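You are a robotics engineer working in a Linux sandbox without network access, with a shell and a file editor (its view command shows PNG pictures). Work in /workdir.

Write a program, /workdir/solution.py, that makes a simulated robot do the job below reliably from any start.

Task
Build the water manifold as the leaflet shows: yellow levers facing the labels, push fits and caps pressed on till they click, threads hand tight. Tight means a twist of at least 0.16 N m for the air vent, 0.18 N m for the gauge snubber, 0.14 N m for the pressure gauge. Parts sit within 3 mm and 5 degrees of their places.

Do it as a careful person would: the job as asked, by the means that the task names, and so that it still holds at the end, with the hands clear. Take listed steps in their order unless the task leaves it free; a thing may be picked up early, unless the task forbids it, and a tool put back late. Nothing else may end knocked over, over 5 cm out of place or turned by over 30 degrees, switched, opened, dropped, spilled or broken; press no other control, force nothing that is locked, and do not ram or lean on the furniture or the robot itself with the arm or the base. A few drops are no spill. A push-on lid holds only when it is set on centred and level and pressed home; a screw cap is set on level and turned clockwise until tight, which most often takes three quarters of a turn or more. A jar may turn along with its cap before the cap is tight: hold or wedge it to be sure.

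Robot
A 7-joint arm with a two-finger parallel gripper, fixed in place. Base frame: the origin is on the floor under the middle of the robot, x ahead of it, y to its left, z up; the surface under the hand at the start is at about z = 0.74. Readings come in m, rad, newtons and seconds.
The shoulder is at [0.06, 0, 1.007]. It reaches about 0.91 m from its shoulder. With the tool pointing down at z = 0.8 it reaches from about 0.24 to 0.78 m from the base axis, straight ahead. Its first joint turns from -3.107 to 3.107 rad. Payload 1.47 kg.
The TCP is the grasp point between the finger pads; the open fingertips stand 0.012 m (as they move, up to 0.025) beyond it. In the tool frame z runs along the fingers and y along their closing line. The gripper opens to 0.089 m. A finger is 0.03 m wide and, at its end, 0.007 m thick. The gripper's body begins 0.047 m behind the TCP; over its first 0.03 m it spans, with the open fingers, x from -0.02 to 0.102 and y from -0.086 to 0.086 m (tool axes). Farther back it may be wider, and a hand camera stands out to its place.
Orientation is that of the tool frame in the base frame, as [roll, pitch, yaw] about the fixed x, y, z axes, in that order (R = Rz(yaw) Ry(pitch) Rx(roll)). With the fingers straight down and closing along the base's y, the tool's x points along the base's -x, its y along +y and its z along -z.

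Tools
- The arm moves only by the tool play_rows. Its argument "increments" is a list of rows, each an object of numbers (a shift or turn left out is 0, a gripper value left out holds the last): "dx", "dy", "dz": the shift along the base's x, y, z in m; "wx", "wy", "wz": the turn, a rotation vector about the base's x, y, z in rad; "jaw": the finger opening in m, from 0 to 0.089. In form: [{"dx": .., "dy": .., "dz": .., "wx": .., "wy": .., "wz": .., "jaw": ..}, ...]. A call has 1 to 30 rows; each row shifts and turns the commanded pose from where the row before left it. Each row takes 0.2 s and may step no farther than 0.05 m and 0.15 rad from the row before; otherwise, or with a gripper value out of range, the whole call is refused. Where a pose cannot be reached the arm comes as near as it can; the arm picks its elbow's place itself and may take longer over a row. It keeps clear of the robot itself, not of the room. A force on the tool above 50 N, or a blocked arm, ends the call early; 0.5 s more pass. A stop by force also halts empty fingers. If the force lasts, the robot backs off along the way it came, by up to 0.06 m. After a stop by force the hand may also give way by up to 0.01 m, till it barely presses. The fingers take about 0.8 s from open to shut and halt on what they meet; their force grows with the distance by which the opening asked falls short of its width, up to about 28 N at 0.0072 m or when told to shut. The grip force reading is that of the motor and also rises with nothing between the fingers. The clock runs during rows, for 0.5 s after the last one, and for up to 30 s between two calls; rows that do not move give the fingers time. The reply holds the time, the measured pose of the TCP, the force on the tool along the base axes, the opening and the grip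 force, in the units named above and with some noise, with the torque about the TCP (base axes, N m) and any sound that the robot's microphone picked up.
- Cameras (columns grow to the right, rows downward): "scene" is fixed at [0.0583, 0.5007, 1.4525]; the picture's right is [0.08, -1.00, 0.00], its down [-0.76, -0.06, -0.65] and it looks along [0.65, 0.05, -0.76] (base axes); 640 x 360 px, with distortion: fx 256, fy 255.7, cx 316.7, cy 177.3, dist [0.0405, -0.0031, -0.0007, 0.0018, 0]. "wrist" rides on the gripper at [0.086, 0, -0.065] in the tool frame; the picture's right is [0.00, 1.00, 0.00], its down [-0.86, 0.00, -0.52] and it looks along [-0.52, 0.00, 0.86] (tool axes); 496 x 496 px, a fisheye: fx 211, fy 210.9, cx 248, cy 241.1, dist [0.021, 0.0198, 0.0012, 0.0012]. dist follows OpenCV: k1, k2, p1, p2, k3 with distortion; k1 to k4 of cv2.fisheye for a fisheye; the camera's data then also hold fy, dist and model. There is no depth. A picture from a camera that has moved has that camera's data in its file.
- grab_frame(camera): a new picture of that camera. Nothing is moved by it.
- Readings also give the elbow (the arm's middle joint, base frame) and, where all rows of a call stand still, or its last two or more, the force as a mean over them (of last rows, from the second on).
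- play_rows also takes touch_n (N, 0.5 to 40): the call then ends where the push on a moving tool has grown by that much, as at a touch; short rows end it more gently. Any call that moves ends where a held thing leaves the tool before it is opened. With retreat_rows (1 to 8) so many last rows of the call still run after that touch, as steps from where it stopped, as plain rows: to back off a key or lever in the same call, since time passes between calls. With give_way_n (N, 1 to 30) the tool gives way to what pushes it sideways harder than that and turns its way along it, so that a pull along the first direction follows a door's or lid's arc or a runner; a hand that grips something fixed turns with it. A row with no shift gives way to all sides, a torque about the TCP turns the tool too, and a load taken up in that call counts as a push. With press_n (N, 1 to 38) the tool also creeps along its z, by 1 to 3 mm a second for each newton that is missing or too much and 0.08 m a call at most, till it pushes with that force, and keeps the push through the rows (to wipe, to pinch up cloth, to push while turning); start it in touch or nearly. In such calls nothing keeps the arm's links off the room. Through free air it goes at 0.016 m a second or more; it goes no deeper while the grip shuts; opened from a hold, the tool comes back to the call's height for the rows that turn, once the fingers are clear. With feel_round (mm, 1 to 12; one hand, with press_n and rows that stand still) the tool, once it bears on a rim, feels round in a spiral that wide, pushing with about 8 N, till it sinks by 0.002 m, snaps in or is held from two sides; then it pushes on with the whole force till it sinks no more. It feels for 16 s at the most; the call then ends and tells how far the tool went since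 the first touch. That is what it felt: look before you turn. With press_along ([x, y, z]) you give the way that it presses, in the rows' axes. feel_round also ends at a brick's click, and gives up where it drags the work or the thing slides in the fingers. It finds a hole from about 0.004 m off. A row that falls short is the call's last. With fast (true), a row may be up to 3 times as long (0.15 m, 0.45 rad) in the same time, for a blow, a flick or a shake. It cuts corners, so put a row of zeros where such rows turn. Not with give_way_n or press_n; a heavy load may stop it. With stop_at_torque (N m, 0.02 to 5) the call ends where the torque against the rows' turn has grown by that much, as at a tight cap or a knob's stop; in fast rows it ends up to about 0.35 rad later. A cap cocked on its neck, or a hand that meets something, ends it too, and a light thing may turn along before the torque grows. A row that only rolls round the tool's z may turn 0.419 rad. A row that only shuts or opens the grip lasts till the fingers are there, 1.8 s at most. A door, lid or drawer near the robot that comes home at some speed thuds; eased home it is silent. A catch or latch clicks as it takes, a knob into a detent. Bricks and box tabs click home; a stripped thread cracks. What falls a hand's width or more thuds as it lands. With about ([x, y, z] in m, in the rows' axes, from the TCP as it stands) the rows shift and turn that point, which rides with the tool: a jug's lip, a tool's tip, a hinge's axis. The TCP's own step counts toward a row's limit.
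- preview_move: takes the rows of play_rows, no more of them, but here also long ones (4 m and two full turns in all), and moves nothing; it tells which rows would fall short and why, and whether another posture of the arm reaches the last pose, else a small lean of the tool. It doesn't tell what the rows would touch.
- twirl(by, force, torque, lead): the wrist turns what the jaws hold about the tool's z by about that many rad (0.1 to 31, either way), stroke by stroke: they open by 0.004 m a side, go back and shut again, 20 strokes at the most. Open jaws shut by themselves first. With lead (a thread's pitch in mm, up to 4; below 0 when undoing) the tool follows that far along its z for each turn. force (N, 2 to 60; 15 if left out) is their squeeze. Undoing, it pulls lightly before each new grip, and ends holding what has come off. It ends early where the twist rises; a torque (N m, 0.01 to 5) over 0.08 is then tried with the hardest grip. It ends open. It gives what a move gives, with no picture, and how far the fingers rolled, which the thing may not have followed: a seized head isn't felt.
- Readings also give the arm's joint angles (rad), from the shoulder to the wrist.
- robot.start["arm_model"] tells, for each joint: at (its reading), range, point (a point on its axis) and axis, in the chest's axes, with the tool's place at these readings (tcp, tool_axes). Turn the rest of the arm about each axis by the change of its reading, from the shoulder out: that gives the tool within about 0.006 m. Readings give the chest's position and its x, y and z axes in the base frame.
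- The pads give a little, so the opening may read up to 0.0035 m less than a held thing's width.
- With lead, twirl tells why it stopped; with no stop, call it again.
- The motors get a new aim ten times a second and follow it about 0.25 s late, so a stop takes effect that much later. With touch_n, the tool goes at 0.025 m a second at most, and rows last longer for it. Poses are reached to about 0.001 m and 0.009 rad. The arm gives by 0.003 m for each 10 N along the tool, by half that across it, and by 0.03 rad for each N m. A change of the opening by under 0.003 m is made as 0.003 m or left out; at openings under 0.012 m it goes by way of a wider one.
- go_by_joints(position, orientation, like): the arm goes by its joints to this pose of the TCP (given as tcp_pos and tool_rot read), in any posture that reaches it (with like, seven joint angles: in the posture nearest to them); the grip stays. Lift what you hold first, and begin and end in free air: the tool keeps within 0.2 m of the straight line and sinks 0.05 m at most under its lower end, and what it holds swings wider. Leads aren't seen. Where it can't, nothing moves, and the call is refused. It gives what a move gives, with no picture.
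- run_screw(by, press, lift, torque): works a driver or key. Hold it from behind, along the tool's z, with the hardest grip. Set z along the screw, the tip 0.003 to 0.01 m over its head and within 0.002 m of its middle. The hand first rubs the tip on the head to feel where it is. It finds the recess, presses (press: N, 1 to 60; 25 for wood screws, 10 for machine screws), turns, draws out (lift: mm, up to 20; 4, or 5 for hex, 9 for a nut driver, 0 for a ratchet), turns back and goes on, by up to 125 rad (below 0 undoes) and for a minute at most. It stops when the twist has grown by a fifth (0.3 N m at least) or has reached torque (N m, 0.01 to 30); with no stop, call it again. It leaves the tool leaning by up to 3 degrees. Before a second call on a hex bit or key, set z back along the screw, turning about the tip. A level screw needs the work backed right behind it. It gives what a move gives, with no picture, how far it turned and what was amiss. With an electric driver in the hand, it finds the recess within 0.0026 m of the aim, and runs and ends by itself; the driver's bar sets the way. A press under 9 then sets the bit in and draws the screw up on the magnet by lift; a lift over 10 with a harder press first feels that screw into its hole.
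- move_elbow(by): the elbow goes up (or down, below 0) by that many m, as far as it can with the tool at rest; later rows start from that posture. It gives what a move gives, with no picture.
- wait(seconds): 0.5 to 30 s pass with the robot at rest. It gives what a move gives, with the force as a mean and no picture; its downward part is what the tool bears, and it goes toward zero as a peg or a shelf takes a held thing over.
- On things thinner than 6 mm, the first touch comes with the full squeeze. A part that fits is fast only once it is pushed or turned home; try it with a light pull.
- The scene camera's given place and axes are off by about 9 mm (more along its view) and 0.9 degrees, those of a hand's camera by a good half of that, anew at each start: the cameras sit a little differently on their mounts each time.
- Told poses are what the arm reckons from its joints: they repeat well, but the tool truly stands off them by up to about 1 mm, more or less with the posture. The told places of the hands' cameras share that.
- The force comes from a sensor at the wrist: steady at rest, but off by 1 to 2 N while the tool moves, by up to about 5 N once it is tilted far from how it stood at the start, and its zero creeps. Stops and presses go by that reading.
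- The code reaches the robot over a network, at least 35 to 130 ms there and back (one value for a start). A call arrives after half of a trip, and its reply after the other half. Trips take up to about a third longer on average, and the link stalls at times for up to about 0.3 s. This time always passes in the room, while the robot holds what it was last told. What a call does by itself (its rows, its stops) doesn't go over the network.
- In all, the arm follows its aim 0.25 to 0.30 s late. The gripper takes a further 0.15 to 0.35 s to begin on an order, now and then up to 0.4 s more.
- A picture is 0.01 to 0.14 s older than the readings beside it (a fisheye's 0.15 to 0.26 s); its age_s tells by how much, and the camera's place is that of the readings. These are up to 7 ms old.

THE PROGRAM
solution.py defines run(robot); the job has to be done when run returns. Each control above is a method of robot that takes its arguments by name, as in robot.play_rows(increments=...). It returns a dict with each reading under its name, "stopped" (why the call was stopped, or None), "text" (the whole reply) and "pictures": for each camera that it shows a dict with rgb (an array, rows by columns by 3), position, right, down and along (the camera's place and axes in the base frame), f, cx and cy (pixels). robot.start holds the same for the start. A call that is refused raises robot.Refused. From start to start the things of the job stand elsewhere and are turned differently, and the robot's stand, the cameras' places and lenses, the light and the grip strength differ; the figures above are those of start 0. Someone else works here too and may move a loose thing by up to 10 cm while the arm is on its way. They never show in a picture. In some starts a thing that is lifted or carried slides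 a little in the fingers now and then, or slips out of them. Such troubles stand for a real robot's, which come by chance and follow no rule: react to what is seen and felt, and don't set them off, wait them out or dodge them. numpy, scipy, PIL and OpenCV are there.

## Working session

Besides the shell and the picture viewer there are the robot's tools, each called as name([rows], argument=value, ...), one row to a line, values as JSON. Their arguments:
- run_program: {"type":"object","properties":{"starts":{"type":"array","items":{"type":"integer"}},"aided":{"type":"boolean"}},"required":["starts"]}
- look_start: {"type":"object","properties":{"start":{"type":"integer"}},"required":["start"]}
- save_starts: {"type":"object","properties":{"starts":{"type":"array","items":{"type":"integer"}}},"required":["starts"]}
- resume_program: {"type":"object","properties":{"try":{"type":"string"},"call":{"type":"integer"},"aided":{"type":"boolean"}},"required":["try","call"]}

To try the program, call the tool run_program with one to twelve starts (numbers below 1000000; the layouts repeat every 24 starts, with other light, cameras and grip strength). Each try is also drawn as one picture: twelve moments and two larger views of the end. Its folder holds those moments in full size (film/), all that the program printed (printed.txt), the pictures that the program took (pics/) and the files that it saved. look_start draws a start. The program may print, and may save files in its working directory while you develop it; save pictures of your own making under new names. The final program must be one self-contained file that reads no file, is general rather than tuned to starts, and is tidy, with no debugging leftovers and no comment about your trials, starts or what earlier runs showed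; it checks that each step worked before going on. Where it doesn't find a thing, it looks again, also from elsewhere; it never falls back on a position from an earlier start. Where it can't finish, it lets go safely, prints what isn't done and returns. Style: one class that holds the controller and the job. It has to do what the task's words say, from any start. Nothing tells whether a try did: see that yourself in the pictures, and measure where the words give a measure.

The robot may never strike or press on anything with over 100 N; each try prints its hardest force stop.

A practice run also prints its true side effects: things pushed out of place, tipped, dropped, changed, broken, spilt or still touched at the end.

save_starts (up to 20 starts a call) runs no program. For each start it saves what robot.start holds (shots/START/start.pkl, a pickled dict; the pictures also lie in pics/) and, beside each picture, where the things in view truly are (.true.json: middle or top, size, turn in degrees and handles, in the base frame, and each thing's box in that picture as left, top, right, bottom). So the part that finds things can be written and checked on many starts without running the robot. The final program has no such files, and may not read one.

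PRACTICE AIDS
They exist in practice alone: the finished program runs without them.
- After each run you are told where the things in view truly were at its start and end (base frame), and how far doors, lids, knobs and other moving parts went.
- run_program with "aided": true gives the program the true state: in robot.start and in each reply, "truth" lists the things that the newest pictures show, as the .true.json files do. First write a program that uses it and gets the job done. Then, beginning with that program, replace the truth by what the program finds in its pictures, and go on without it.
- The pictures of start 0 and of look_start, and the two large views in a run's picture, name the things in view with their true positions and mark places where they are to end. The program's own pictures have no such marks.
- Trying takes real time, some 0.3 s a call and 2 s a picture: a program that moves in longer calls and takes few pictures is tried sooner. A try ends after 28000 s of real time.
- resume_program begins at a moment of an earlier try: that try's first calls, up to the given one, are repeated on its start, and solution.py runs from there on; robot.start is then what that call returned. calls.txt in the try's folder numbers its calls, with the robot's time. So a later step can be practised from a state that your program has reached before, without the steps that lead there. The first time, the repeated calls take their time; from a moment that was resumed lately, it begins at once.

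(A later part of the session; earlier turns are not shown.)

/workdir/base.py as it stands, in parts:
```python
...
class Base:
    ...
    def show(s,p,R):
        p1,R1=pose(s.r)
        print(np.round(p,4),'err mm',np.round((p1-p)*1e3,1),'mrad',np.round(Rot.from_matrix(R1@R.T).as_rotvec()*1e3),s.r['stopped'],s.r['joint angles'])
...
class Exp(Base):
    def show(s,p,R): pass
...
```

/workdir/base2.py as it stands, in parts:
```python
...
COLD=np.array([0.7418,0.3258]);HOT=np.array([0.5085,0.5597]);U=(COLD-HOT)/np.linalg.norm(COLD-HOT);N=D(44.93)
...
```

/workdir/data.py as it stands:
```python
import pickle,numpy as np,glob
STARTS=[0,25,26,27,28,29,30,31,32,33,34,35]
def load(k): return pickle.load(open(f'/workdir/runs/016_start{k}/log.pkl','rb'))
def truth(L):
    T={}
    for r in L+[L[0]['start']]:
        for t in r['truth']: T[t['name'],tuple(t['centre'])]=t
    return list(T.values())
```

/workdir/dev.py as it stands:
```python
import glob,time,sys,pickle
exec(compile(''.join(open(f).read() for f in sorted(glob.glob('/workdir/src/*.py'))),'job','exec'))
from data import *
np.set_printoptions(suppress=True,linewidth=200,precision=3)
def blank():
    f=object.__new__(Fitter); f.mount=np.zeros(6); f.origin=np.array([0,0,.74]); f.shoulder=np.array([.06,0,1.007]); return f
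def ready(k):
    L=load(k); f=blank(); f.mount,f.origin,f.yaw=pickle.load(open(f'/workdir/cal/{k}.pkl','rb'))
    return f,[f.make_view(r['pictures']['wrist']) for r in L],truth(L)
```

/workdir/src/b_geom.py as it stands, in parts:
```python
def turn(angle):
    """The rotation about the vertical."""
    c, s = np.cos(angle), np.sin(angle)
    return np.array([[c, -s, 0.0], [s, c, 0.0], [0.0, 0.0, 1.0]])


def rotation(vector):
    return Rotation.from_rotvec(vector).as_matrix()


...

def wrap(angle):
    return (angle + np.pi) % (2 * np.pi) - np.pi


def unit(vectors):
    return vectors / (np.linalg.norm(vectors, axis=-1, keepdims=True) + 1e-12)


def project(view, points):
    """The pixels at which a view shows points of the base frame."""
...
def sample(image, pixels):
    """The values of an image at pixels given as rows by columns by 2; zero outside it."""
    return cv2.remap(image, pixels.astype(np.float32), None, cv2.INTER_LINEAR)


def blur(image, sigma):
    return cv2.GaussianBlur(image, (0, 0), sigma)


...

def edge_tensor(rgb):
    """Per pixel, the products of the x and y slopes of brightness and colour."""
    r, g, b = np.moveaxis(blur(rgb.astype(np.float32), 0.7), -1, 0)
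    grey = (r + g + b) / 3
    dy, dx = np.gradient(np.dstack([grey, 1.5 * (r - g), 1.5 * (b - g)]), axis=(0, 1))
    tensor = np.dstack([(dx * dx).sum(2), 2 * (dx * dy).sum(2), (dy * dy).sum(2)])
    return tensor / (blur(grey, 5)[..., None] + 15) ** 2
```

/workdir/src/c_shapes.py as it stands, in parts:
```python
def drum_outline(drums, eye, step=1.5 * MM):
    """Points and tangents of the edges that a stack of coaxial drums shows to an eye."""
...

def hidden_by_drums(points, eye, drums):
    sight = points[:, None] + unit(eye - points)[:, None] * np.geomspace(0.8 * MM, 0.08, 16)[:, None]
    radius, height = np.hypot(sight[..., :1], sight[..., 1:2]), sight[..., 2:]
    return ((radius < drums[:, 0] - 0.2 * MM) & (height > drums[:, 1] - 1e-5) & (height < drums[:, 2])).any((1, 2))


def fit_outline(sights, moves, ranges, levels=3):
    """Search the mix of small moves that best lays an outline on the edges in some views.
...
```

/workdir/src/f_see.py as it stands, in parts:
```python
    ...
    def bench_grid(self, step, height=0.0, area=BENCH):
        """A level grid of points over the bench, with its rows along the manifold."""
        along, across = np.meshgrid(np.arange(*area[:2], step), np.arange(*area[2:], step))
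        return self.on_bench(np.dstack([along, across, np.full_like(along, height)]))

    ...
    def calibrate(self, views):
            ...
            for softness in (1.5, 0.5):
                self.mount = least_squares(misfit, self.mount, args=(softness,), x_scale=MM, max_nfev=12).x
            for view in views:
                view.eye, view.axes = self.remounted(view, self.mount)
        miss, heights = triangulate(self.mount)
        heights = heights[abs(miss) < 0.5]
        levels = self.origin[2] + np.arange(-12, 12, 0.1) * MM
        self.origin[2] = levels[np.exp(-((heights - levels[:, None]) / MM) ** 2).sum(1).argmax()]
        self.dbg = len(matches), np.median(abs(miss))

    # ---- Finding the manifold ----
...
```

```bash
cd /workdir; cat > src/a_head.py <<'E'
"""Builds the water manifold of the leaflet with a seven-joint arm and a wrist camera."""

import itertools
from types import SimpleNamespace as Record

import cv2
import numpy as np
from scipy.optimize import least_squares
from scipy.spatial.transform import Rotation

MM = 0.001
DEG = np.pi / 180
UP = np.array([0.0, 0.0, 1.0])
BENCH_HEIGHT = 0.74
WIDE = 0.089

# The manifold's frame: x from the hot end to the cold end, y away from the labels, z up from the bench.
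BENCH = (-0.40, 0.40, -0.38, 0.26)
HOT_PORT, COLD_PORT = -0.165, 0.165
STUBS = -0.103 + 0.05 * np.arange(5)
CLAMPS = ((-0.135, (0.8, 0.3)), (-0.076, (0.8, 0.3)), (0.0205, (-0.6, 0.8)), (0.128, (-0.6, 0.8)))

# Round shapes are stacks of drums: radius, lower and upper height. Boxes are two opposite corners.
STUB = MM * np.array([(10.2, 50, 57.5), (7.9, 57.5, 76.5)])
PORT = MM * np.array([(11.4, 50, 58), (7.9, 58, 68.5)])
LEVER = MM * np.array([(-5.5, -22.5, 23), (5.5, -18.5, 58)])
BAR = MM * np.array([(-124, -16, 0), (124, 16, 14)])
BAR_HOLES = 0.05 * np.arange(-2, 3)

# Tints are log brightness, red against green and blue against green, each compared with the bench's wood.
BRASS, STEEL, WHITE = (-0.2, 0.01, -0.23), (0.0, -0.09, 0.16), (0.65, -0.17, 0.27)
GREY, BORE, HOLE = (-0.5, -0.17, 0.29), (-1.3, 0.12, -0.18), (-0.8, -0.1, 0.15)
RED, BLUE = (-0.7, 0.8, 0.03), (-0.6, -0.37, 0.72)
ORANGE, YELLOW = (0.0, 0.46, -0.38), (-0.1, 0.02, -0.8)
TINT_SPREAD = np.array([0.45, 0.16, 0.2], np.float32)


def make_kind(count, drums, rim, tints, grips, foot=0):
    """A kind of part, from millimetres.

    rim is the radius and height of its plainest circle; tints are rings by inner radius, outer radius,
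    height and tint; grips are the heights at which the fingers may end; foot is its height in its rack.
    """
    drums = MM * np.array(drums, float).reshape(-1, 3)
    return Record(count=count, drums=drums, rim=MM * np.array(rim), grips=MM * np.array(grips), foot=MM * foot,
                  tints=[(MM * inner, MM * outer, MM * height, tint) for inner, outer, height, tint in tints],
                  width=2 * drums[:, 0].max(initial=0) or np.ptp(BAR[:, 1]),
                  height=drums[:, 2].max(initial=0) or BAR[1, 2])


KINDS = {
    "gauge snubber": make_kind(1, [(14.3, 0, 25), (8, 25, 36.4)], (14.3, 25),
                               [(10, 13, 25, STEEL), (0, 6, 36.4, BRASS)], [4, 11]),
    "pressure gauge": make_kind(1, [(12, 0, 19), (25, 19, 38)], (24, 38), [(4, 19, 38, WHITE)], [12, 22]),
    "air vent": make_kind(1, [(12, 0, 20), (18.5, 20, 52), (4, 52, 63)], (18.5, 52), [(7, 16, 52, BRASS)], [25, 35]),
    "vent cap": make_kind(1, [(8.3, 0, 13)], (8.3, 13), [(0, 6, 13, ORANGE)], [3]),
    "valve": make_kind(5, [(13, 0, 57), (13.5, 57, 60)], (8, 60),
                       [(9.5, 12.5, 60, WHITE), (0, 6, 60, BORE)], [34, 43]),
    "red riser": make_kind(2, [(8.2, 0, 102)], (7.5, 102), [(0, 5, 102, BRASS), (0, 4, 44, RED)], [50, 68], 8),
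    "blue riser": make_kind(3, [(8.2, 0, 102)], (7.5, 102), [(0, 5, 102, BRASS), (0, 4, 44, BLUE)], [50, 68], 8),
    "label bar": make_kind(1, [], (10, 14), [(11.5, 13.5, 14, WHITE), (0, 7, 14, HOLE)], [3]),
    "test cap": make_kind(5, [(12.5, 0, 21)], (12.5, 21), [(0, 10, 21, GREY)], [4, 9]),
}


class Trouble(Exception):
    """A step can't be done as planned."""
E
python3 - <<'E'
import re
s=open('/workdir/src/c_shapes.py').read()
s=s.replace('''def hidden_by_drums''','''def box_outline(corners, eye, step=1.5 * MM):
    """Points and tangents of the edges that a box shows to an eye."""
    points, tangents = [], []
    for axis, sides in itertools.product(range(3), itertools.product((0, 1), repeat=2)):
        others = np.delete(np.arange(3), axis)
        if any((eye[k] > corners[side, k]) == side for k, side in zip(others, sides)):
            for value in np.arange(corners[0, axis] + step / 2, corners[1, axis], step):
                points.append(np.insert(corners[sides, others], axis, value))
                tangents.append(np.eye(3)[axis])
    return np.array(points), np.array(tangents)


def circle(radius, height, along=0.0, count=32):
    """Points and tangents of a level circle."""
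    angles = np.linspace(0, 2 * np.pi, count, endpoint=False)
    ring = np.c_[np.cos(angles), np.sin(angles), 0 * angles]
    return radius * ring + [along, 0, height], np.cross(UP, ring)


def part_outline(part, view, lever=False):
    """The view with the points and tangents of the edges that a part, or a valve's lever, shows in it."""
    kind, eye = KINDS[part.name], (view.eye - part.pos) @ part.rot
    if lever:
        points, tangents = box_outline(LEVER, eye, 0.7 * MM)
        seen = ~hidden_by_drums(points, eye, kind.drums)
        pieces = [(points[seen], tangents[seen])]
    elif part.name == "label bar":
        pieces = [box_outline(BAR, eye, 4 * MM)] + [circle(*kind.rim, along) for along in BAR_HOLES]
    else:
        pieces = [drum_outline(kind.drums, eye)] + [circle(*kind.rim)] * (part.name == "valve")
    points, tangents = map(np.vstack, zip(*pieces))
    return view, part.pos + points @ part.rot.T, tangents @ part.rot.T


def hidden_by_drums''')
open('/workdir/src/c_shapes.py','w').write(s)
s=open('/workdir/src/f_see.py').read()
s=s.replace("        self.dbg = len(matches), np.median(abs(miss))\n","")
open('/workdir/src/f_see.py','w').write(s)
s=open('/workdir/src/b_geom.py').read()
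s=s.replace('''def edge_tensor''','''def resemblance(tints, tint):
    return 1 / (1 + (((tints - np.float32(tint)) / TINT_SPREAD) ** 2).sum(-1))


def median_where(values, valid):
    """The median over the first axis of the valid values."""
    ordered = np.sort(np.where(valid[..., None], values, np.float32(9)), 0)
    count = valid.sum(0)[None, ..., None]
    return sum(np.take_along_axis(ordered, np.maximum(count - k, 0) // 2, 0)[0] for k in (0, 1)) / 2


def edge_tensor''')
open('/workdir/src/b_geom.py','w').write(s)
E
cat > src/g_parts.py <<'E'

    # ---- Finding the parts ----

    @staticmethod
    def glance(view, grid):
        """The pixels of a grid of points in a view, and which of them it sees from well above."""
        pixels = project(view, grid)
        return pixels, (sample(view.mask, pixels) > 0.99) & (unit(view.eye - grid)[..., 2] > 0.6)

    def tints_at(self, views, grid):
        """The tints that most of the views show at a grid of points."""
        pixels, valid = zip(*(self.glance(view, grid) for view in views))
        return median_where(np.array([sample(v.tones, p) for v, p in zip(views, pixels)]), np.array(valid)) - self.wood

    def slants_at(self, views, grid):
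        """The mean direction of the edges that the views show at a level grid, as a doubled angle's vector."""
        total, count = 0.0, 0.5
        for view in views:
            pixels, valid = self.glance(view, grid)
            xx, xy, yy = np.moveaxis(edge_tensor(sample(view.lens["rgb"], pixels)), -1, 0)
            total, count = total + np.array([xx - yy, xy]) * valid / (xx + yy + 0.001), count + valid
        return (total / count).astype(np.float32)

    def likely_places(self, name, views):
        """Where on the bench a kind's rim and tints show best, the likeliest first."""
        kind, step = KINDS[name], 1.25 * MM
        x, y = np.meshgrid(*[np.arange(-22, 23) * step] * 2)
        radius = np.hypot(x, y) + 1e-9
        ring = np.exp(-((radius - kind.rim[0]) / step) ** 2)
        slants = self.slants_at(views, self.bench_grid(step, kind.foot + kind.rim[1]))
        score = np.maximum(0.02, sum(cv2.filter2D(slant, -1, ring / ring.sum() * weight / radius**2)
                                     for slant, weight in zip(slants, (x * x - y * y, 2 * x * y))))
        for inner, outer, height, tint in kind.tints:
            zone = (radius >= inner) & (radius <= outer)
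            match = resemblance(self.tints_at(views, self.bench_grid(step, kind.foot + height)), tint)
            score *= abs(cv2.filter2D(match, -1, zone / zone.sum())) ** (1 / len(kind.tints))
        peaks = score == cv2.dilate(score, np.ones((13, 13)))
        return self.bench_grid(step, kind.foot)[peaks][np.argsort(-score[peaks])]

    def likeness(self, part, views):
        """How well the tints at a part's place agree with its kind, from 0 to 1."""
        matches = []
        for inner, outer, height, tint in KINDS[part.name].tints:
            points = np.array([circle(radius, height, along, 16)[0] for radius in np.linspace(inner, outer, 3)
                               for along in (BAR_HOLES if part.name == "label bar" else [0.0])])
            matches.append(resemblance(self.tints_at(views, part.pos + points @ part.rot.T), tint).mean())
        return np.prod(matches) ** (1 / len(matches))

    @staticmethod
    def nearest(views, part, count=5):
        """The views that show a part best."""
        views = [view for view in views if sample(view.mask, project(view, part.pos)[None, None])[0, 0] > 0.99]
        return sorted(views, key=lambda view: np.linalg.norm(view.eye - part.pos))[:count]

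    @staticmethod
    def adjust(part, views, shifts=(), turns=(), lever=False):
        """Lay a part's outline on the edges in the views, and return how strong they are there.

        shifts holds vectors as long as the part may move either way, turns holds rotation vectors.
        """
        pivot = part.pos + part.rot[:, 2] * KINDS[part.name].height / 2
        amounts, strength = fit_outline(
            [part_outline(part, view, lever) for view in views],
            lambda points: [*shifts, *(np.cross(axis, points - pivot) for axis in turns)],
            [1.0] * (len(shifts) + len(turns)))
        twist = rotation(amounts[len(shifts):] @ np.reshape(turns, (-1, 3)))
        part.pos = pivot + twist @ (part.pos - pivot) + amounts[:len(shifts)] @ np.reshape(shifts, (-1, 3))
        part.rot = twist @ part.rot
        return strength

    def face(self, part, views):
        """Turn a valve to where its yellow lever shows, and the bar to where its holes and labels show."""
        yaws = np.arange(0, 360, 3) * DEG

        def tints(points):
            return self.tints_at(views, part.pos + np.array([MM * np.array(points) @ turn(yaw).T for yaw in yaws]))

        if part.name == "valve":
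            lever = tints([(x, -20.5, z) for x in (-4, -2, 0, 2, 4) for z in (44, 50, 56)])
            part.rot = turn(yaws[resemblance(lever, YELLOW).mean(1).argmax()])
            for span in (10 * DEG, 3 * DEG):
                self.adjust(part, views, turns=[span * UP], lever=True)
        elif part.name == "label bar":
            holes = resemblance(tints([(x, y, 14) for x in BAR_HOLES / MM for y in (-4, 0, 4)]), HOLE)
            white = resemblance(tints([(x, y, 14) for x in (-75, -25, 25, 75) for y in (-8, 0, 8)]), WHITE)
            part.rot = turn(yaws[(holes.mean(1) * white.mean(1)).argmax()])
            self.adjust(part, views, turns=[3 * DEG * UP])
            yaws = heading_of(part.rot) + np.array([0, np.pi])
            labels = tints([(x, y, 14) for x in (-100, -50, 50, 100) for y in (-15, -14, -13, 13, 14, 15)])
            redness = labels[..., 1] - labels[..., 2]
            part.rot = turn(yaws[(redness[:, :12].sum(1) - redness[:, 12:].sum(1)).argmax()])

    def locate(self, part, views, span):
        """Place a standing part exactly, within span of where it is thought to be; return how sure that is."""
        views = self.nearest(views, part)
        if not views:
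            return 0.0
        turns = [span / 0.1 * UP] * (part.name == "label bar")
        strength = self.adjust(part, views, span * np.eye(3)[:2], turns)
        return strength * self.likeness(part, views)

    def find_parts(self, views, wanted):
        """The standing parts in the views, at most as many of each kind as are wanted."""
        candidates = []
        for name, count in wanted.items():
            for pos in self.likely_places(name, views)[:7 if name == "label bar" else count + 3] if count else []:
                part = Record(name=name, pos=pos, rot=np.eye(3))
                if name == "label bar":
                    self.face(part, views)
                part.sureness = self.locate(part, views, 3 * MM)
                candidates.append(part)
        self.dbg = candidates
        parts = []
        for part in sorted(candidates, key=lambda candidate: -candidate.sureness):
            if (part.sureness > SURE and sum(other.name == part.name for other in parts) < wanted[part.name]
                    and all(gap_between(posts_of(part), posts_of(other)) > -4 * MM for other in parts)):
                parts.append(part)
                if part.name == "valve":
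                    self.face(part, self.nearest(views, part))
        return parts
E
cat >> src/c_shapes.py <<'E'


def posts_of(part):
    """A part as an obstacle: upright posts, each by x, y, radius and the height of its top."""
    kind = KINDS[part.name]
    if part.name == "label bar":
        posts = [(x, y, BAR[1, 2], 9 * MM) for x in np.linspace(-0.117, 0.117, 25) for y in (-8 * MM, 8 * MM)]
    else:
        posts = [(0, 0, high, radius) for radius, _, high in kind.drums]
    if part.name == "valve":
        posts += [(x, -20.5 * MM, LEVER[1, 2], 2.5 * MM) for x in (-3.5 * MM, 0, 3.5 * MM)]
    posts = np.array(posts)
    x, y, top = (part.pos + posts[:, :3] @ part.rot.T).T
    return np.c_[x, y, posts[:, 3], top]


def gap_between(first, second):
    """The least level distance between two sets of posts."""
    distances = np.linalg.norm(first[:, None, :2] - second[:, :2], axis=2)
    return (distances - first[:, 2:3] - second[:, 2]).min()
E
python3 - <<'E'
s=open('/workdir/src/b_geom.py').read()
s=s.replace('''def wrap(''','''def heading_of(matrix):
    """The direction of a frame's x axis, seen from above."""
    return np.arctan2(matrix[1, 0], matrix[0, 0])


def wrap(''')
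open('/workdir/src/b_geom.py','w').write(s)
s=open('/workdir/src/a_head.py').read()
s=s.replace('''0.2], np.float32)
''','''0.2], np.float32)
SURE = 0.12
''')
open('/workdir/src/a_head.py','w').write(s)
E
cat > t11.py <<'E'
from dev import *
for k in map(int,sys.argv[1:]):
    f,V,T=ready(k); t0=time.time()
    f.wood=0; f.wood=np.median(f.tints_at(V,f.bench_grid(0.01,0,(-.3,.3,-.29,.08))),(0,1))
    P=f.find_parts(V,{n:q.count for n,q in KINDS.items()})
    out=f'{k} {len(P)} {time.time()-t0:.0f}s '
    for n in KINDS:
        a=[p.sureness for p in P if p.name==n]; b=[p.sureness for p in f.dbg if p.name==n and not any(p is q for q in P)]
        out+=f'{n[:7]} {min(a,default=0):.2f}/{max(b,default=0):.2f} '
    E=[];Y=[]
    for t in T:
        c=np.array(t['centre'][:2]); a=(t['yaw']-90)*DEG
        if 'valve' in t['name']: c=c-0.0045*np.array([np.cos(a),np.sin(a)])
        p=min([p for p in P if p.name in t['name']],key=lambda p:np.linalg.norm(p.pos[:2]-c)); E.append(np.linalg.norm(p.pos[:2]-c)/MM)
        if p.name in('valve','label bar'): Y.append(round(wrap(heading_of(p.rot)-t['yaw']*DEG)/DEG))
    print(out,'err %.1f %.1f'%(np.median(E),max(E)),Y,flush=True)
    pickle.dump((f.wood,P),open(f'cal/p{k}.pkl','wb'))
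E
(python3 t11.py 0 25 26 27 28 29 > /tmp/o1 2>&1 & python3 t11.py 30 31 32 33 34 35 >/tmp/o2 2>&1; wait; cat /tmp/o1 /tmp/o2)
```

```text
0 20 35s gauge s 0.38/0.19 pressur 0.42/0.26 air ven 0.41/0.18 vent ca 0.54/0.11 valve 0.32/0.11 red ris 0.42/0.13 blue ri 0.35/0.13 label b 0.49/0.33 test ca 0.45/0.20  err 1.3 1.8 [0, 1, -1, -1, 1, 1]
25 20 31s gauge s 0.37/0.11 pressur 0.32/0.22 air ven 0.37/0.19 vent ca 0.49/0.11 valve 0.29/0.06 red ris 0.34/0.15 blue ri 0.31/0.06 label b 0.41/0.33 test ca 0.28/0.20  err 0.8 1.0 [0, -1, -1, 0, 0, 0]
26 20 29s gauge s 0.34/0.15 pressur 0.42/0.20 air ven 0.38/0.17 vent ca 0.53/0.12 valve 0.35/0.06 red ris 0.21/0.15 blue ri 0.31/0.13 label b 0.43/0.31 test ca 0.43/0.20  err 1.2 2.1 [0, 1, 0, 1, -2, 0]
27 20 28s gauge s 0.24/0.13 pressur 0.35/0.25 air ven 0.31/0.19 vent ca 0.50/0.09 valve 0.26/0.06 red ris 0.32/0.12 blue ri 0.39/0.11 label b 0.42/0.29 test ca 0.18/0.15  err 0.5 0.8 [0, 0, 0, 0, 0, 1]
28 20 28s gauge s 0.36/0.13 pressur 0.43/0.26 air ven 0.40/0.20 vent ca 0.54/0.10 valve 0.28/0.06 red ris 0.36/0.06 blue ri 0.34/0.12 label b 0.46/0.37 test ca 0.38/0.30  err 1.3 1.8 [0, 0, 0, -1, 0, -1]
29 20 29s gauge s 0.27/0.11 pressur 0.38/0.27 air ven 0.44/0.18 vent ca 0.19/0.09 valve 0.16/0.05 red ris 0.39/0.17 blue ri 0.40/0.08 label b 0.45/0.35 test ca 0.34/0.31  err 1.4 2.1 [0, 0, 1, -1, 1, 0]
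30 20 35s gauge s 0.34/0.13 pressur 0.48/0.26 air ven 0.37/0.18 vent ca 0.46/0.09 valve 0.30/0.06 red ris 0.42/0.14 blue ri 0.28/0.13 label b 0.43/0.34 test ca 0.37/0.23  err 1.1 1.8 [0, 0, 0, 0, 0, -1]
31 20 31s gauge s 0.27/0.10 pressur 0.41/0.28 air ven 0.36/0.20 vent ca 0.51/0.11 valve 0.43/0.06 red ris 0.38/0.15 blue ri 0.36/0.07 label b 0.41/0.33 test ca 0.40/0.28  err 0.8 1.3 [0, 0, -1, 2, -1, -2]
32 20 30s gauge s 0.33/0.16 pressur 0.41/0.24 air ven 0.38/0.18 vent ca 0.54/0.11 valve 0.27/0.06 red ris 0.41/0.16 blue ri 0.38/0.12 label b 0.47/0.34 test ca 0.40/0.28  err 1.3 2.0 [0, 0, -1, 1, 2, 1]
33 20 30s gauge s 0.33/0.15 pressur 0.41/0.23 air ven 0.35/0.18 vent ca 0.53/0.09 valve 0.14/0.07 red ris 0.36/0.14 blue ri 0.34/0.12 label b 0.46/0.36 test ca 0.22/0.21  err 0.7 315.4 [0, 0, 1, 2, 0, 0]
34 20 28s gauge s 0.36/0.13 pressur 0.42/0.25 air ven 0.36/0.20 vent ca 0.53/0.11 valve 0.25/0.07 red ris 0.42/0.08 blue ri 0.41/0.09 label b 0.42/0.34 test ca 0.43/0.30  err 0.4 1.0 [0, 1, -1, -3, 0, -1]
35 20 28s gauge s 0.26/0.11 pressur 0.43/0.27 air ven 0.36/0.19 vent ca 0.53/0.08 valve 0.35/0.07 red ris 0.22/0.15 blue ri 0.34/0.11 label b 0.46/0.32 test ca 0.45/0.28  err 0.7 1.5 [0, 1, -1, 3, -1, 0]
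```

```bash
cd /workdir; cat > t12.py <<'E'
from dev import *
def rgb(m):
    l=np.dstack([m[...,1],0*m[...,1],m[...,2]]); l=l-l.mean(2,keepdims=True)+m[...,:1]
    return np.nan_to_num(np.clip((np.exp(l)-10)*1.4,0,255))[::-1,:,::-1].astype(np.uint8).copy()
ims=[]
for k in map(int,sys.argv[1:]):
    f,V,T=ready(k); f.wood,P=pickle.load(open(f'cal/p{k}.pkl','rb'))
    im=rgb(f.tints_at(V,f.bench_grid(1.1*MM,0.021))+f.wood)
    for p in P:
        u,n,_=(p.pos-f.origin)@turn(f.yaw); c=(int((u-BENCH[0])/.0011),int((BENCH[3]-n)/.0011))
        cv2.circle(im,c,2,(0,255,0),-1); cv2.putText(im,p.name[:3]+'%.2f'%p.sureness,(c[0]-20,c[1]-16),0,0.4,(255,255,0),1)
    ims.append(im)
cv2.imwrite('v/a.png',np.vstack([np.hstack(ims[i:i+2]) for i in range(0,len(ims),2)]))
E
python3 t12.py 33 29
```

```text
(no output)
```

View /workdir/v/a.png

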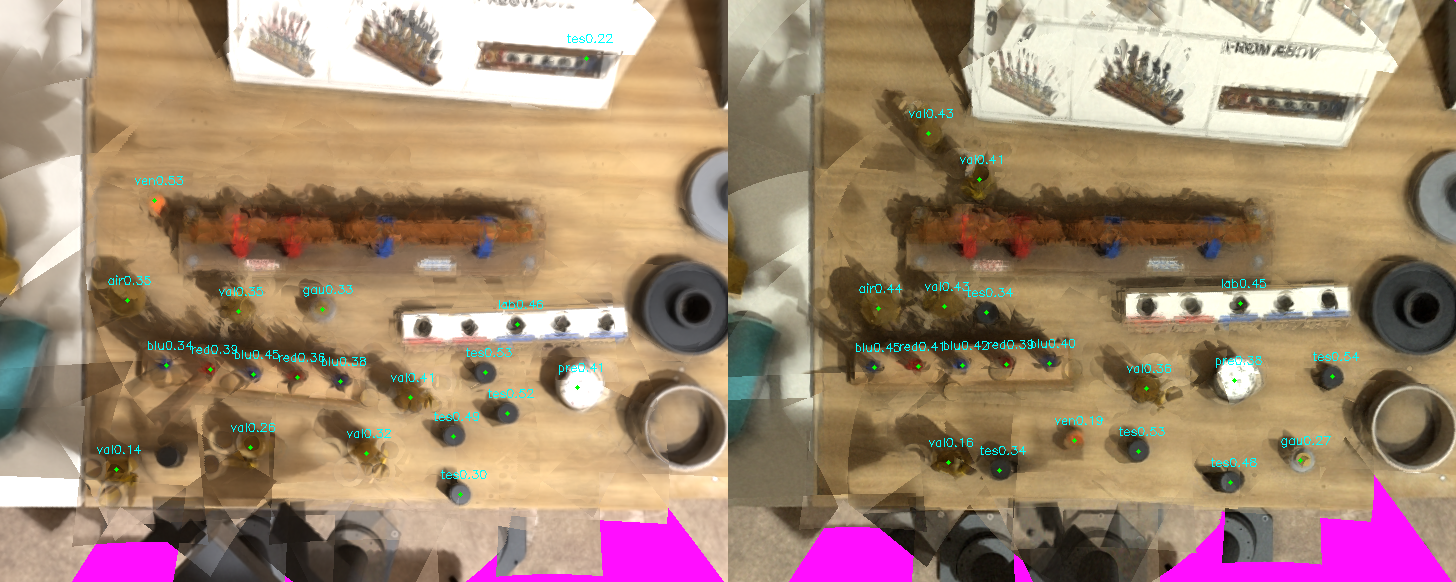

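```bash
cd /workdir; cat > t13.py <<'E'
from dev import *
ims=[]
for k in (0,25,26,28,30,31,33,35):
    f,V,T=ready(k); f.wood,P=pickle.load(open(f'cal/p{k}.pkl','rb'))
    t=blur(f.tints_at(V,f.bench_grid(2*MM,0.0)),1)
    wood=(abs(t[...,1])<0.1)&(t[...,2]<0.1)&(t[...,2]>-.2)&(t[...,0]<1)
    im=np.dstack([128+t[...,2]*400,wood*128+60,128+t[...,1]*400]).clip(0,255).astype(np.uint8)[::-1]
    ims.append(im)
cv2.imwrite('v/a.png',np.vstack([np.hstack(ims[i:i+4]) for i in range(0,len(ims),4)]))
E
python3 t13.py
```

```text
(no output)
```

View /workdir/v/a.png

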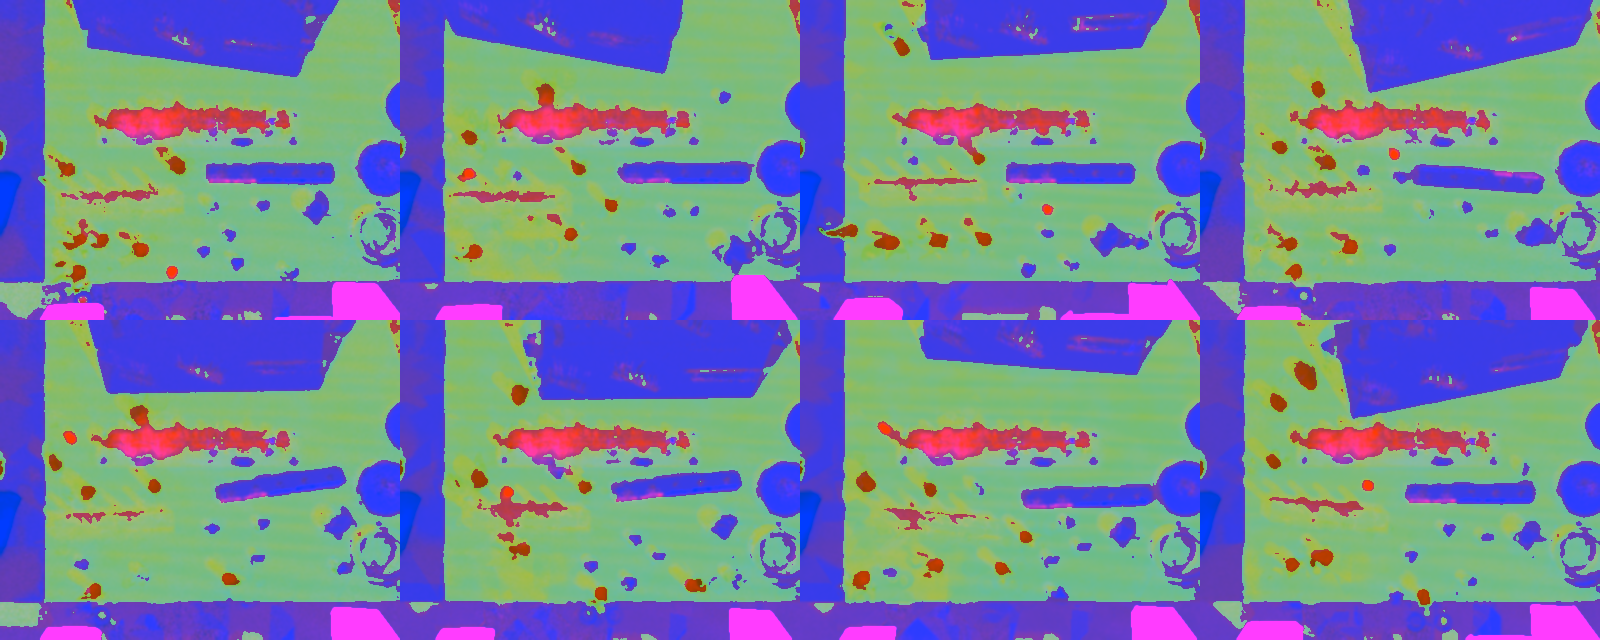

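```bash
cd /workdir; python3 - <<'E'
s=open('/workdir/src/b_geom.py').read()
s=s.replace('''    return 1 / (1 + (((tints - np.float32(tint)) / TINT_SPREAD) ** 2).sum(-1))
''','''    """How like a tint some tints are, from 0 to 1, allowing for shade."""
    misfit = (tints - np.float32(tint)) / TINT_SPREAD
    misfit[..., 0] = np.maximum(misfit[..., 0], misfit[..., 0] / -2.5)
    return 1 / (1 + (misfit**2).sum(-1))
''')
open('/workdir/src/b_geom.py','w').write(s)
s=open('/workdir/src/g_parts.py').read()
a=s.index('    def likely_places'); b=s.index('    def likeness')
s=s[:a]+'''    def map_bench(self, views):
        """Find the wood's tint, the bench's extent and what covers it."""
        self.wood = 0.0
        self.wood = np.median(self.tints_at(views, self.bench_grid(0.01, area=(-0.3, 0.3, -0.28, 0.06))), (0, 1))
        tints = blur(self.tints_at(views, self.bench_grid(CELL, 5 * MM)), 0.7)
        bare = ((abs(tints[..., 1]) < 0.1) & (abs(tints[..., 2] + 0.05) < 0.15)).astype(np.uint8)
        bare = cv2.morphologyEx(bare, cv2.MORPH_OPEN, np.ones((5, 5)))
        _, labels, stats, _ = cv2.connectedComponentsWithStats(bare)
        bare = (labels == 1 + stats[1:, cv2.CC_STAT_AREA].argmax()).astype(np.uint8)
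        top = cv2.fillConvexPoly(np.zeros_like(bare), cv2.convexHull(cv2.findNonZero(bare)), 1)
        self.chart = Record(grey=tints[..., 2] > 0.1, inland=CELL * cv2.distanceTransform(top, cv2.DIST_L2, 5),
                            covered=CELL * cv2.distanceTransform(1 - bare, cv2.DIST_L2, 5))

    def map_clutter(self):
        """Make posts of the leaflet and the other things on the bench that aren't part of the job."""
        grid = self.bench_grid(CELL)
        known = np.vstack([self.fixtures] + [posts_of(part) for part in self.loose])
        apart = (np.linalg.norm(grid[..., None, :2] - known[:, :2], axis=-1) - known[:, 2]).min(-1) > 16 * MM
        clutter = (self.chart.grey & apart & (self.chart.inland > 10 * MM)).astype(np.uint8)
        clutter = cv2.morphologyEx(clutter, cv2.MORPH_CLOSE, np.ones((7, 7)))
        _, labels, stats, _ = cv2.connectedComponentsWithStats(clutter)
        clutter = (clutter > 0) & (stats[labels, cv2.CC_STAT_AREA] > (0.03 / CELL) ** 2)
        behind = (grid - self.origin) @ turn(self.yaw)[:, 1] > 0.04
        tops = np.clip(np.cumsum(clutter & behind, 0) * CELL / np.tan(LEAFLET_LEAN) + 0.02, 0.045, 0.28)
        posts = np.dstack([grid[..., :2], np.full_like(tops, 2.5 * CELL), grid[..., 2] + tops])
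        self.clutter = posts[::3, ::3][clutter[::3, ::3]]

    def likely_places(self, name, layers):
        """Where on the bench a kind's rim and tints show best, the likeliest first."""
        kind = KINDS[name]
        x, y = np.meshgrid(*[np.arange(-18, 19) * CELL / 2] * 2)
        radius = np.hypot(x, y) + 1e-9
        ring = np.exp(-((radius - kind.rim[0]) / (CELL / 2)) ** 2)
        score = np.maximum(0.02, sum(cv2.filter2D(slant, -1, ring / ring.sum() * weight / radius**2) for slant, weight
                                     in zip(layers(self.slants_at, kind.foot + kind.rim[1]), (x * x - y * y, 2 * x * y))))
        for inner, outer, height, tint in kind.tints:
            zone = (radius >= inner) & (radius <= outer)
            match = resemblance(layers(self.tints_at, kind.foot + height), tint)
            score *= abs(cv2.filter2D(match, -1, zone / zone.sum())) ** (1 / len(kind.tints))
        peaks = (score == cv2.dilate(score, np.ones((11, 11)))) & (cv2.resize(self.chart.covered, score.shape[::-1]) < 0.033)
        return self.bench_grid(CELL / 2, kind.foot)[peaks][np.argsort(-score[peaks])]

'''+s[b:]
s=s.replace('''        candidates = []
''','''        @functools.cache
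        def layers(measure, height):
            return measure(views, self.bench_grid(CELL / 2, height))

        candidates = []
''').replace("self.likely_places(name, views)","self.likely_places(name, layers)")
open('/workdir/src/g_parts.py','w').write(s)
s=open('/workdir/src/a_head.py').read()
s=s.replace('import itertools','import functools\nimport itertools').replace('''HOT_PORT, COLD''','''CELL = 3 * MM
LEAFLET_LEAN = 30 * DEG
HOT_PORT, COLD''').replace("[0.45, 0.16, 0.2]","[0.4, 0.16, 0.2]")
open('/workdir/src/a_head.py','w').write(s)
s=open('t11.py').read()
s=s.replace("f.wood=0; f.wood=np.median(f.tints_at(V,f.bench_grid(0.01,0,(-.3,.3,-.29,.08))),(0,1))","f.map_bench(V)")
open('t11.py','w').write(s)
E
(python3 t11.py 0 25 26 27 28 29 > /tmp/o1 2>&1 & python3 t11.py 30 31 32 33 34 35 >/tmp/o2 2>&1; wait; cat /tmp/o1 /tmp/o2)
```

```text
0 20 17s gauge s 0.38/0.22 pressur 0.41/0.25 air ven 0.42/0.19 vent ca 0.52/0.13 valve 0.37/0.11 red ris 0.41/0.12 blue ri 0.33/0.09 label b 0.51/0.35 test ca 0.42/0.22  err 1.3 1.8 [0, 0, -1, -1, 1, 1]
25 20 18s gauge s 0.39/0.13 pressur 0.28/0.22 air ven 0.37/0.19 vent ca 0.49/0.12 valve 0.36/0.07 red ris 0.34/0.13 blue ri 0.31/0.12 label b 0.39/0.32 test ca 0.24/0.21  err 0.8 1.0 [0, -1, -1, 0, 0, 0]
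26 20 18s gauge s 0.34/0.16 pressur 0.42/0.24 air ven 0.39/0.19 vent ca 0.52/0.20 valve 0.35/0.08 red ris 0.21/0.14 blue ri 0.33/0.05 label b 0.48/0.34 test ca 0.47/0.24  err 1.2 2.1 [0, 1, 0, 1, -2, 0]
27 20 19s gauge s 0.22/0.12 pressur 0.31/0.25 air ven 0.36/0.19 vent ca 0.48/0.13 valve 0.33/0.08 red ris 0.33/0.19 blue ri 0.39/0.10 label b 0.40/0.29 test ca 0.16/0.21  err 0.5 56.0 [0, 1, 0, 0, 0, 1]
28 20 17s gauge s 0.37/0.14 pressur 0.41/0.26 air ven 0.42/0.21 vent ca 0.55/0.14 valve 0.35/0.08 red ris 0.39/0.08 blue ri 0.34/0.08 label b 0.47/0.39 test ca 0.46/0.19  err 1.3 1.9 [0, 0, 0, -1, 0, -1]
29 20 17s gauge s 0.26/0.11 pressur 0.37/0.28 air ven 0.45/0.20 vent ca 0.39/0.23 valve 0.25/0.07 red ris 0.36/0.16 blue ri 0.41/0.06 label b 0.46/0.37 test ca 0.44/0.31  err 1.4 2.1 [0, 0, 1, 0, 1, 0]
30 20 18s gauge s 0.35/0.14 pressur 0.47/0.20 air ven 0.40/0.20 vent ca 0.48/0.14 valve 0.30/0.09 red ris 0.42/0.07 blue ri 0.30/0.15 label b 0.46/0.35 test ca 0.44/0.22  err 1.1 1.9 [0, 0, -1, 0, 1, -1]
31 20 18s gauge s 0.26/0.12 pressur 0.39/0.27 air ven 0.39/0.20 vent ca 0.52/0.15 valve 0.42/0.10 red ris 0.36/0.14 blue ri 0.40/0.08 label b 0.43/0.33 test ca 0.47/0.21  err 0.8 1.3 [0, 0, -1, 3, -1, -2]
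32 20 17s gauge s 0.33/0.18 pressur 0.38/0.21 air ven 0.39/0.19 vent ca 0.53/0.16 valve 0.34/0.08 red ris 0.42/0.15 blue ri 0.38/0.11 label b 0.47/0.34 test ca 0.37/0.28  err 1.3 2.0 [0, 0, -1, 1, 2, 1]
33 20 19s gauge s 0.33/0.13 pressur 0.38/0.21 air ven 0.38/0.20 vent ca 0.53/0.13 valve 0.23/0.07 red ris 0.35/0.10 blue ri 0.37/0.13 label b 0.46/0.37 test ca 0.25/0.20  err 0.7 1.5 [0, 0, 1, 2, 0, 0]
34 20 17s gauge s 0.38/0.14 pressur 0.41/0.25 air ven 0.37/0.21 vent ca 0.53/0.17 valve 0.34/0.09 red ris 0.41/0.14 blue ri 0.41/0.13 label b 0.43/0.36 test ca 0.43/0.30  err 0.4 1.0 [0, 1, -1, -3, 0, -1]
35 20 16s gauge s 0.24/0.15 pressur 0.41/0.17 air ven 0.39/0.19 vent ca 0.53/0.11 valve 0.36/0.08 red ris 0.22/0.15 blue ri 0.33/0.09 label b 0.48/0.33 test ca 0.43/0.19  err 0.6 1.6 [0, 1, -1, 3, 0, 0]
```

```bash
cd /workdir; python3 t12.py 27 25; cp v/a.png v/b.png; python3 - <<'E'
from dev import *
f,V,T=ready(27); f.wood,P=pickle.load(open('cal/p27.pkl','rb'))
ims=[]
for t in T:
    if t['name']=='test cap':
        p=Record(name='test cap',pos=np.array([*t['centre'][:2],f.origin[2]]),rot=np.eye(3)); W=f.nearest(V,p)
        print((p.pos-f.origin)@turn(f.yaw),f.adjust(p,W,.003*np.eye(3)[:2]),f.likeness(p,W),[round(f.adjust(p,[w],.0005*np.eye(3)[:2]),2) for w in W])
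        if ((p.pos-f.origin)@turn(f.yaw))[0]<0:
          for w in W:
            x,y=project(w,p.pos+UP*.01); ims.append(cv2.resize(cv2.getRectSubPix(w.lens['rgb'],(90,90),(x,y)),(145,145))[...,::-1])
a=cv2.imread('v/b.png'); b=np.hstack(ims); b=np.pad(b,((0,0),(0,a.shape[1]-b.shape[1]),(0,0))); cv2.imwrite('v/a.png',np.vstack([a,b]))
E
```

```text
[-0.199 -0.205  0.   ] 0.49302167 0.5793037 [np.float32(0.5), np.float32(0.49), np.float32(0.51), np.float32(0.46), np.float32(0.52)]
[-0.149 -0.257  0.   ] 0.5090947 0.8568101 [np.float32(0.41), np.float32(0.54), np.float32(0.51), np.float32(0.55), np.float32(0.53)]
[ 0.116 -0.286  0.   ] 0.51569533 0.29224512 [np.float32(0.54), np.float32(0.45), np.float32(0.58)]
[ 0.171 -0.274  0.   ] 0.5486726 0.70978063 [np.float32(0.49), np.float32(0.56), np.float32(0.54), np.float32(0.61), np.float32(0.57)]
[ 0.174 -0.153  0.   ] 0.53716356 0.8452244 [np.float32(0.55), np.float32(0.53), np.float32(0.52), np.float32(0.54), np.float32(0.57)]
```

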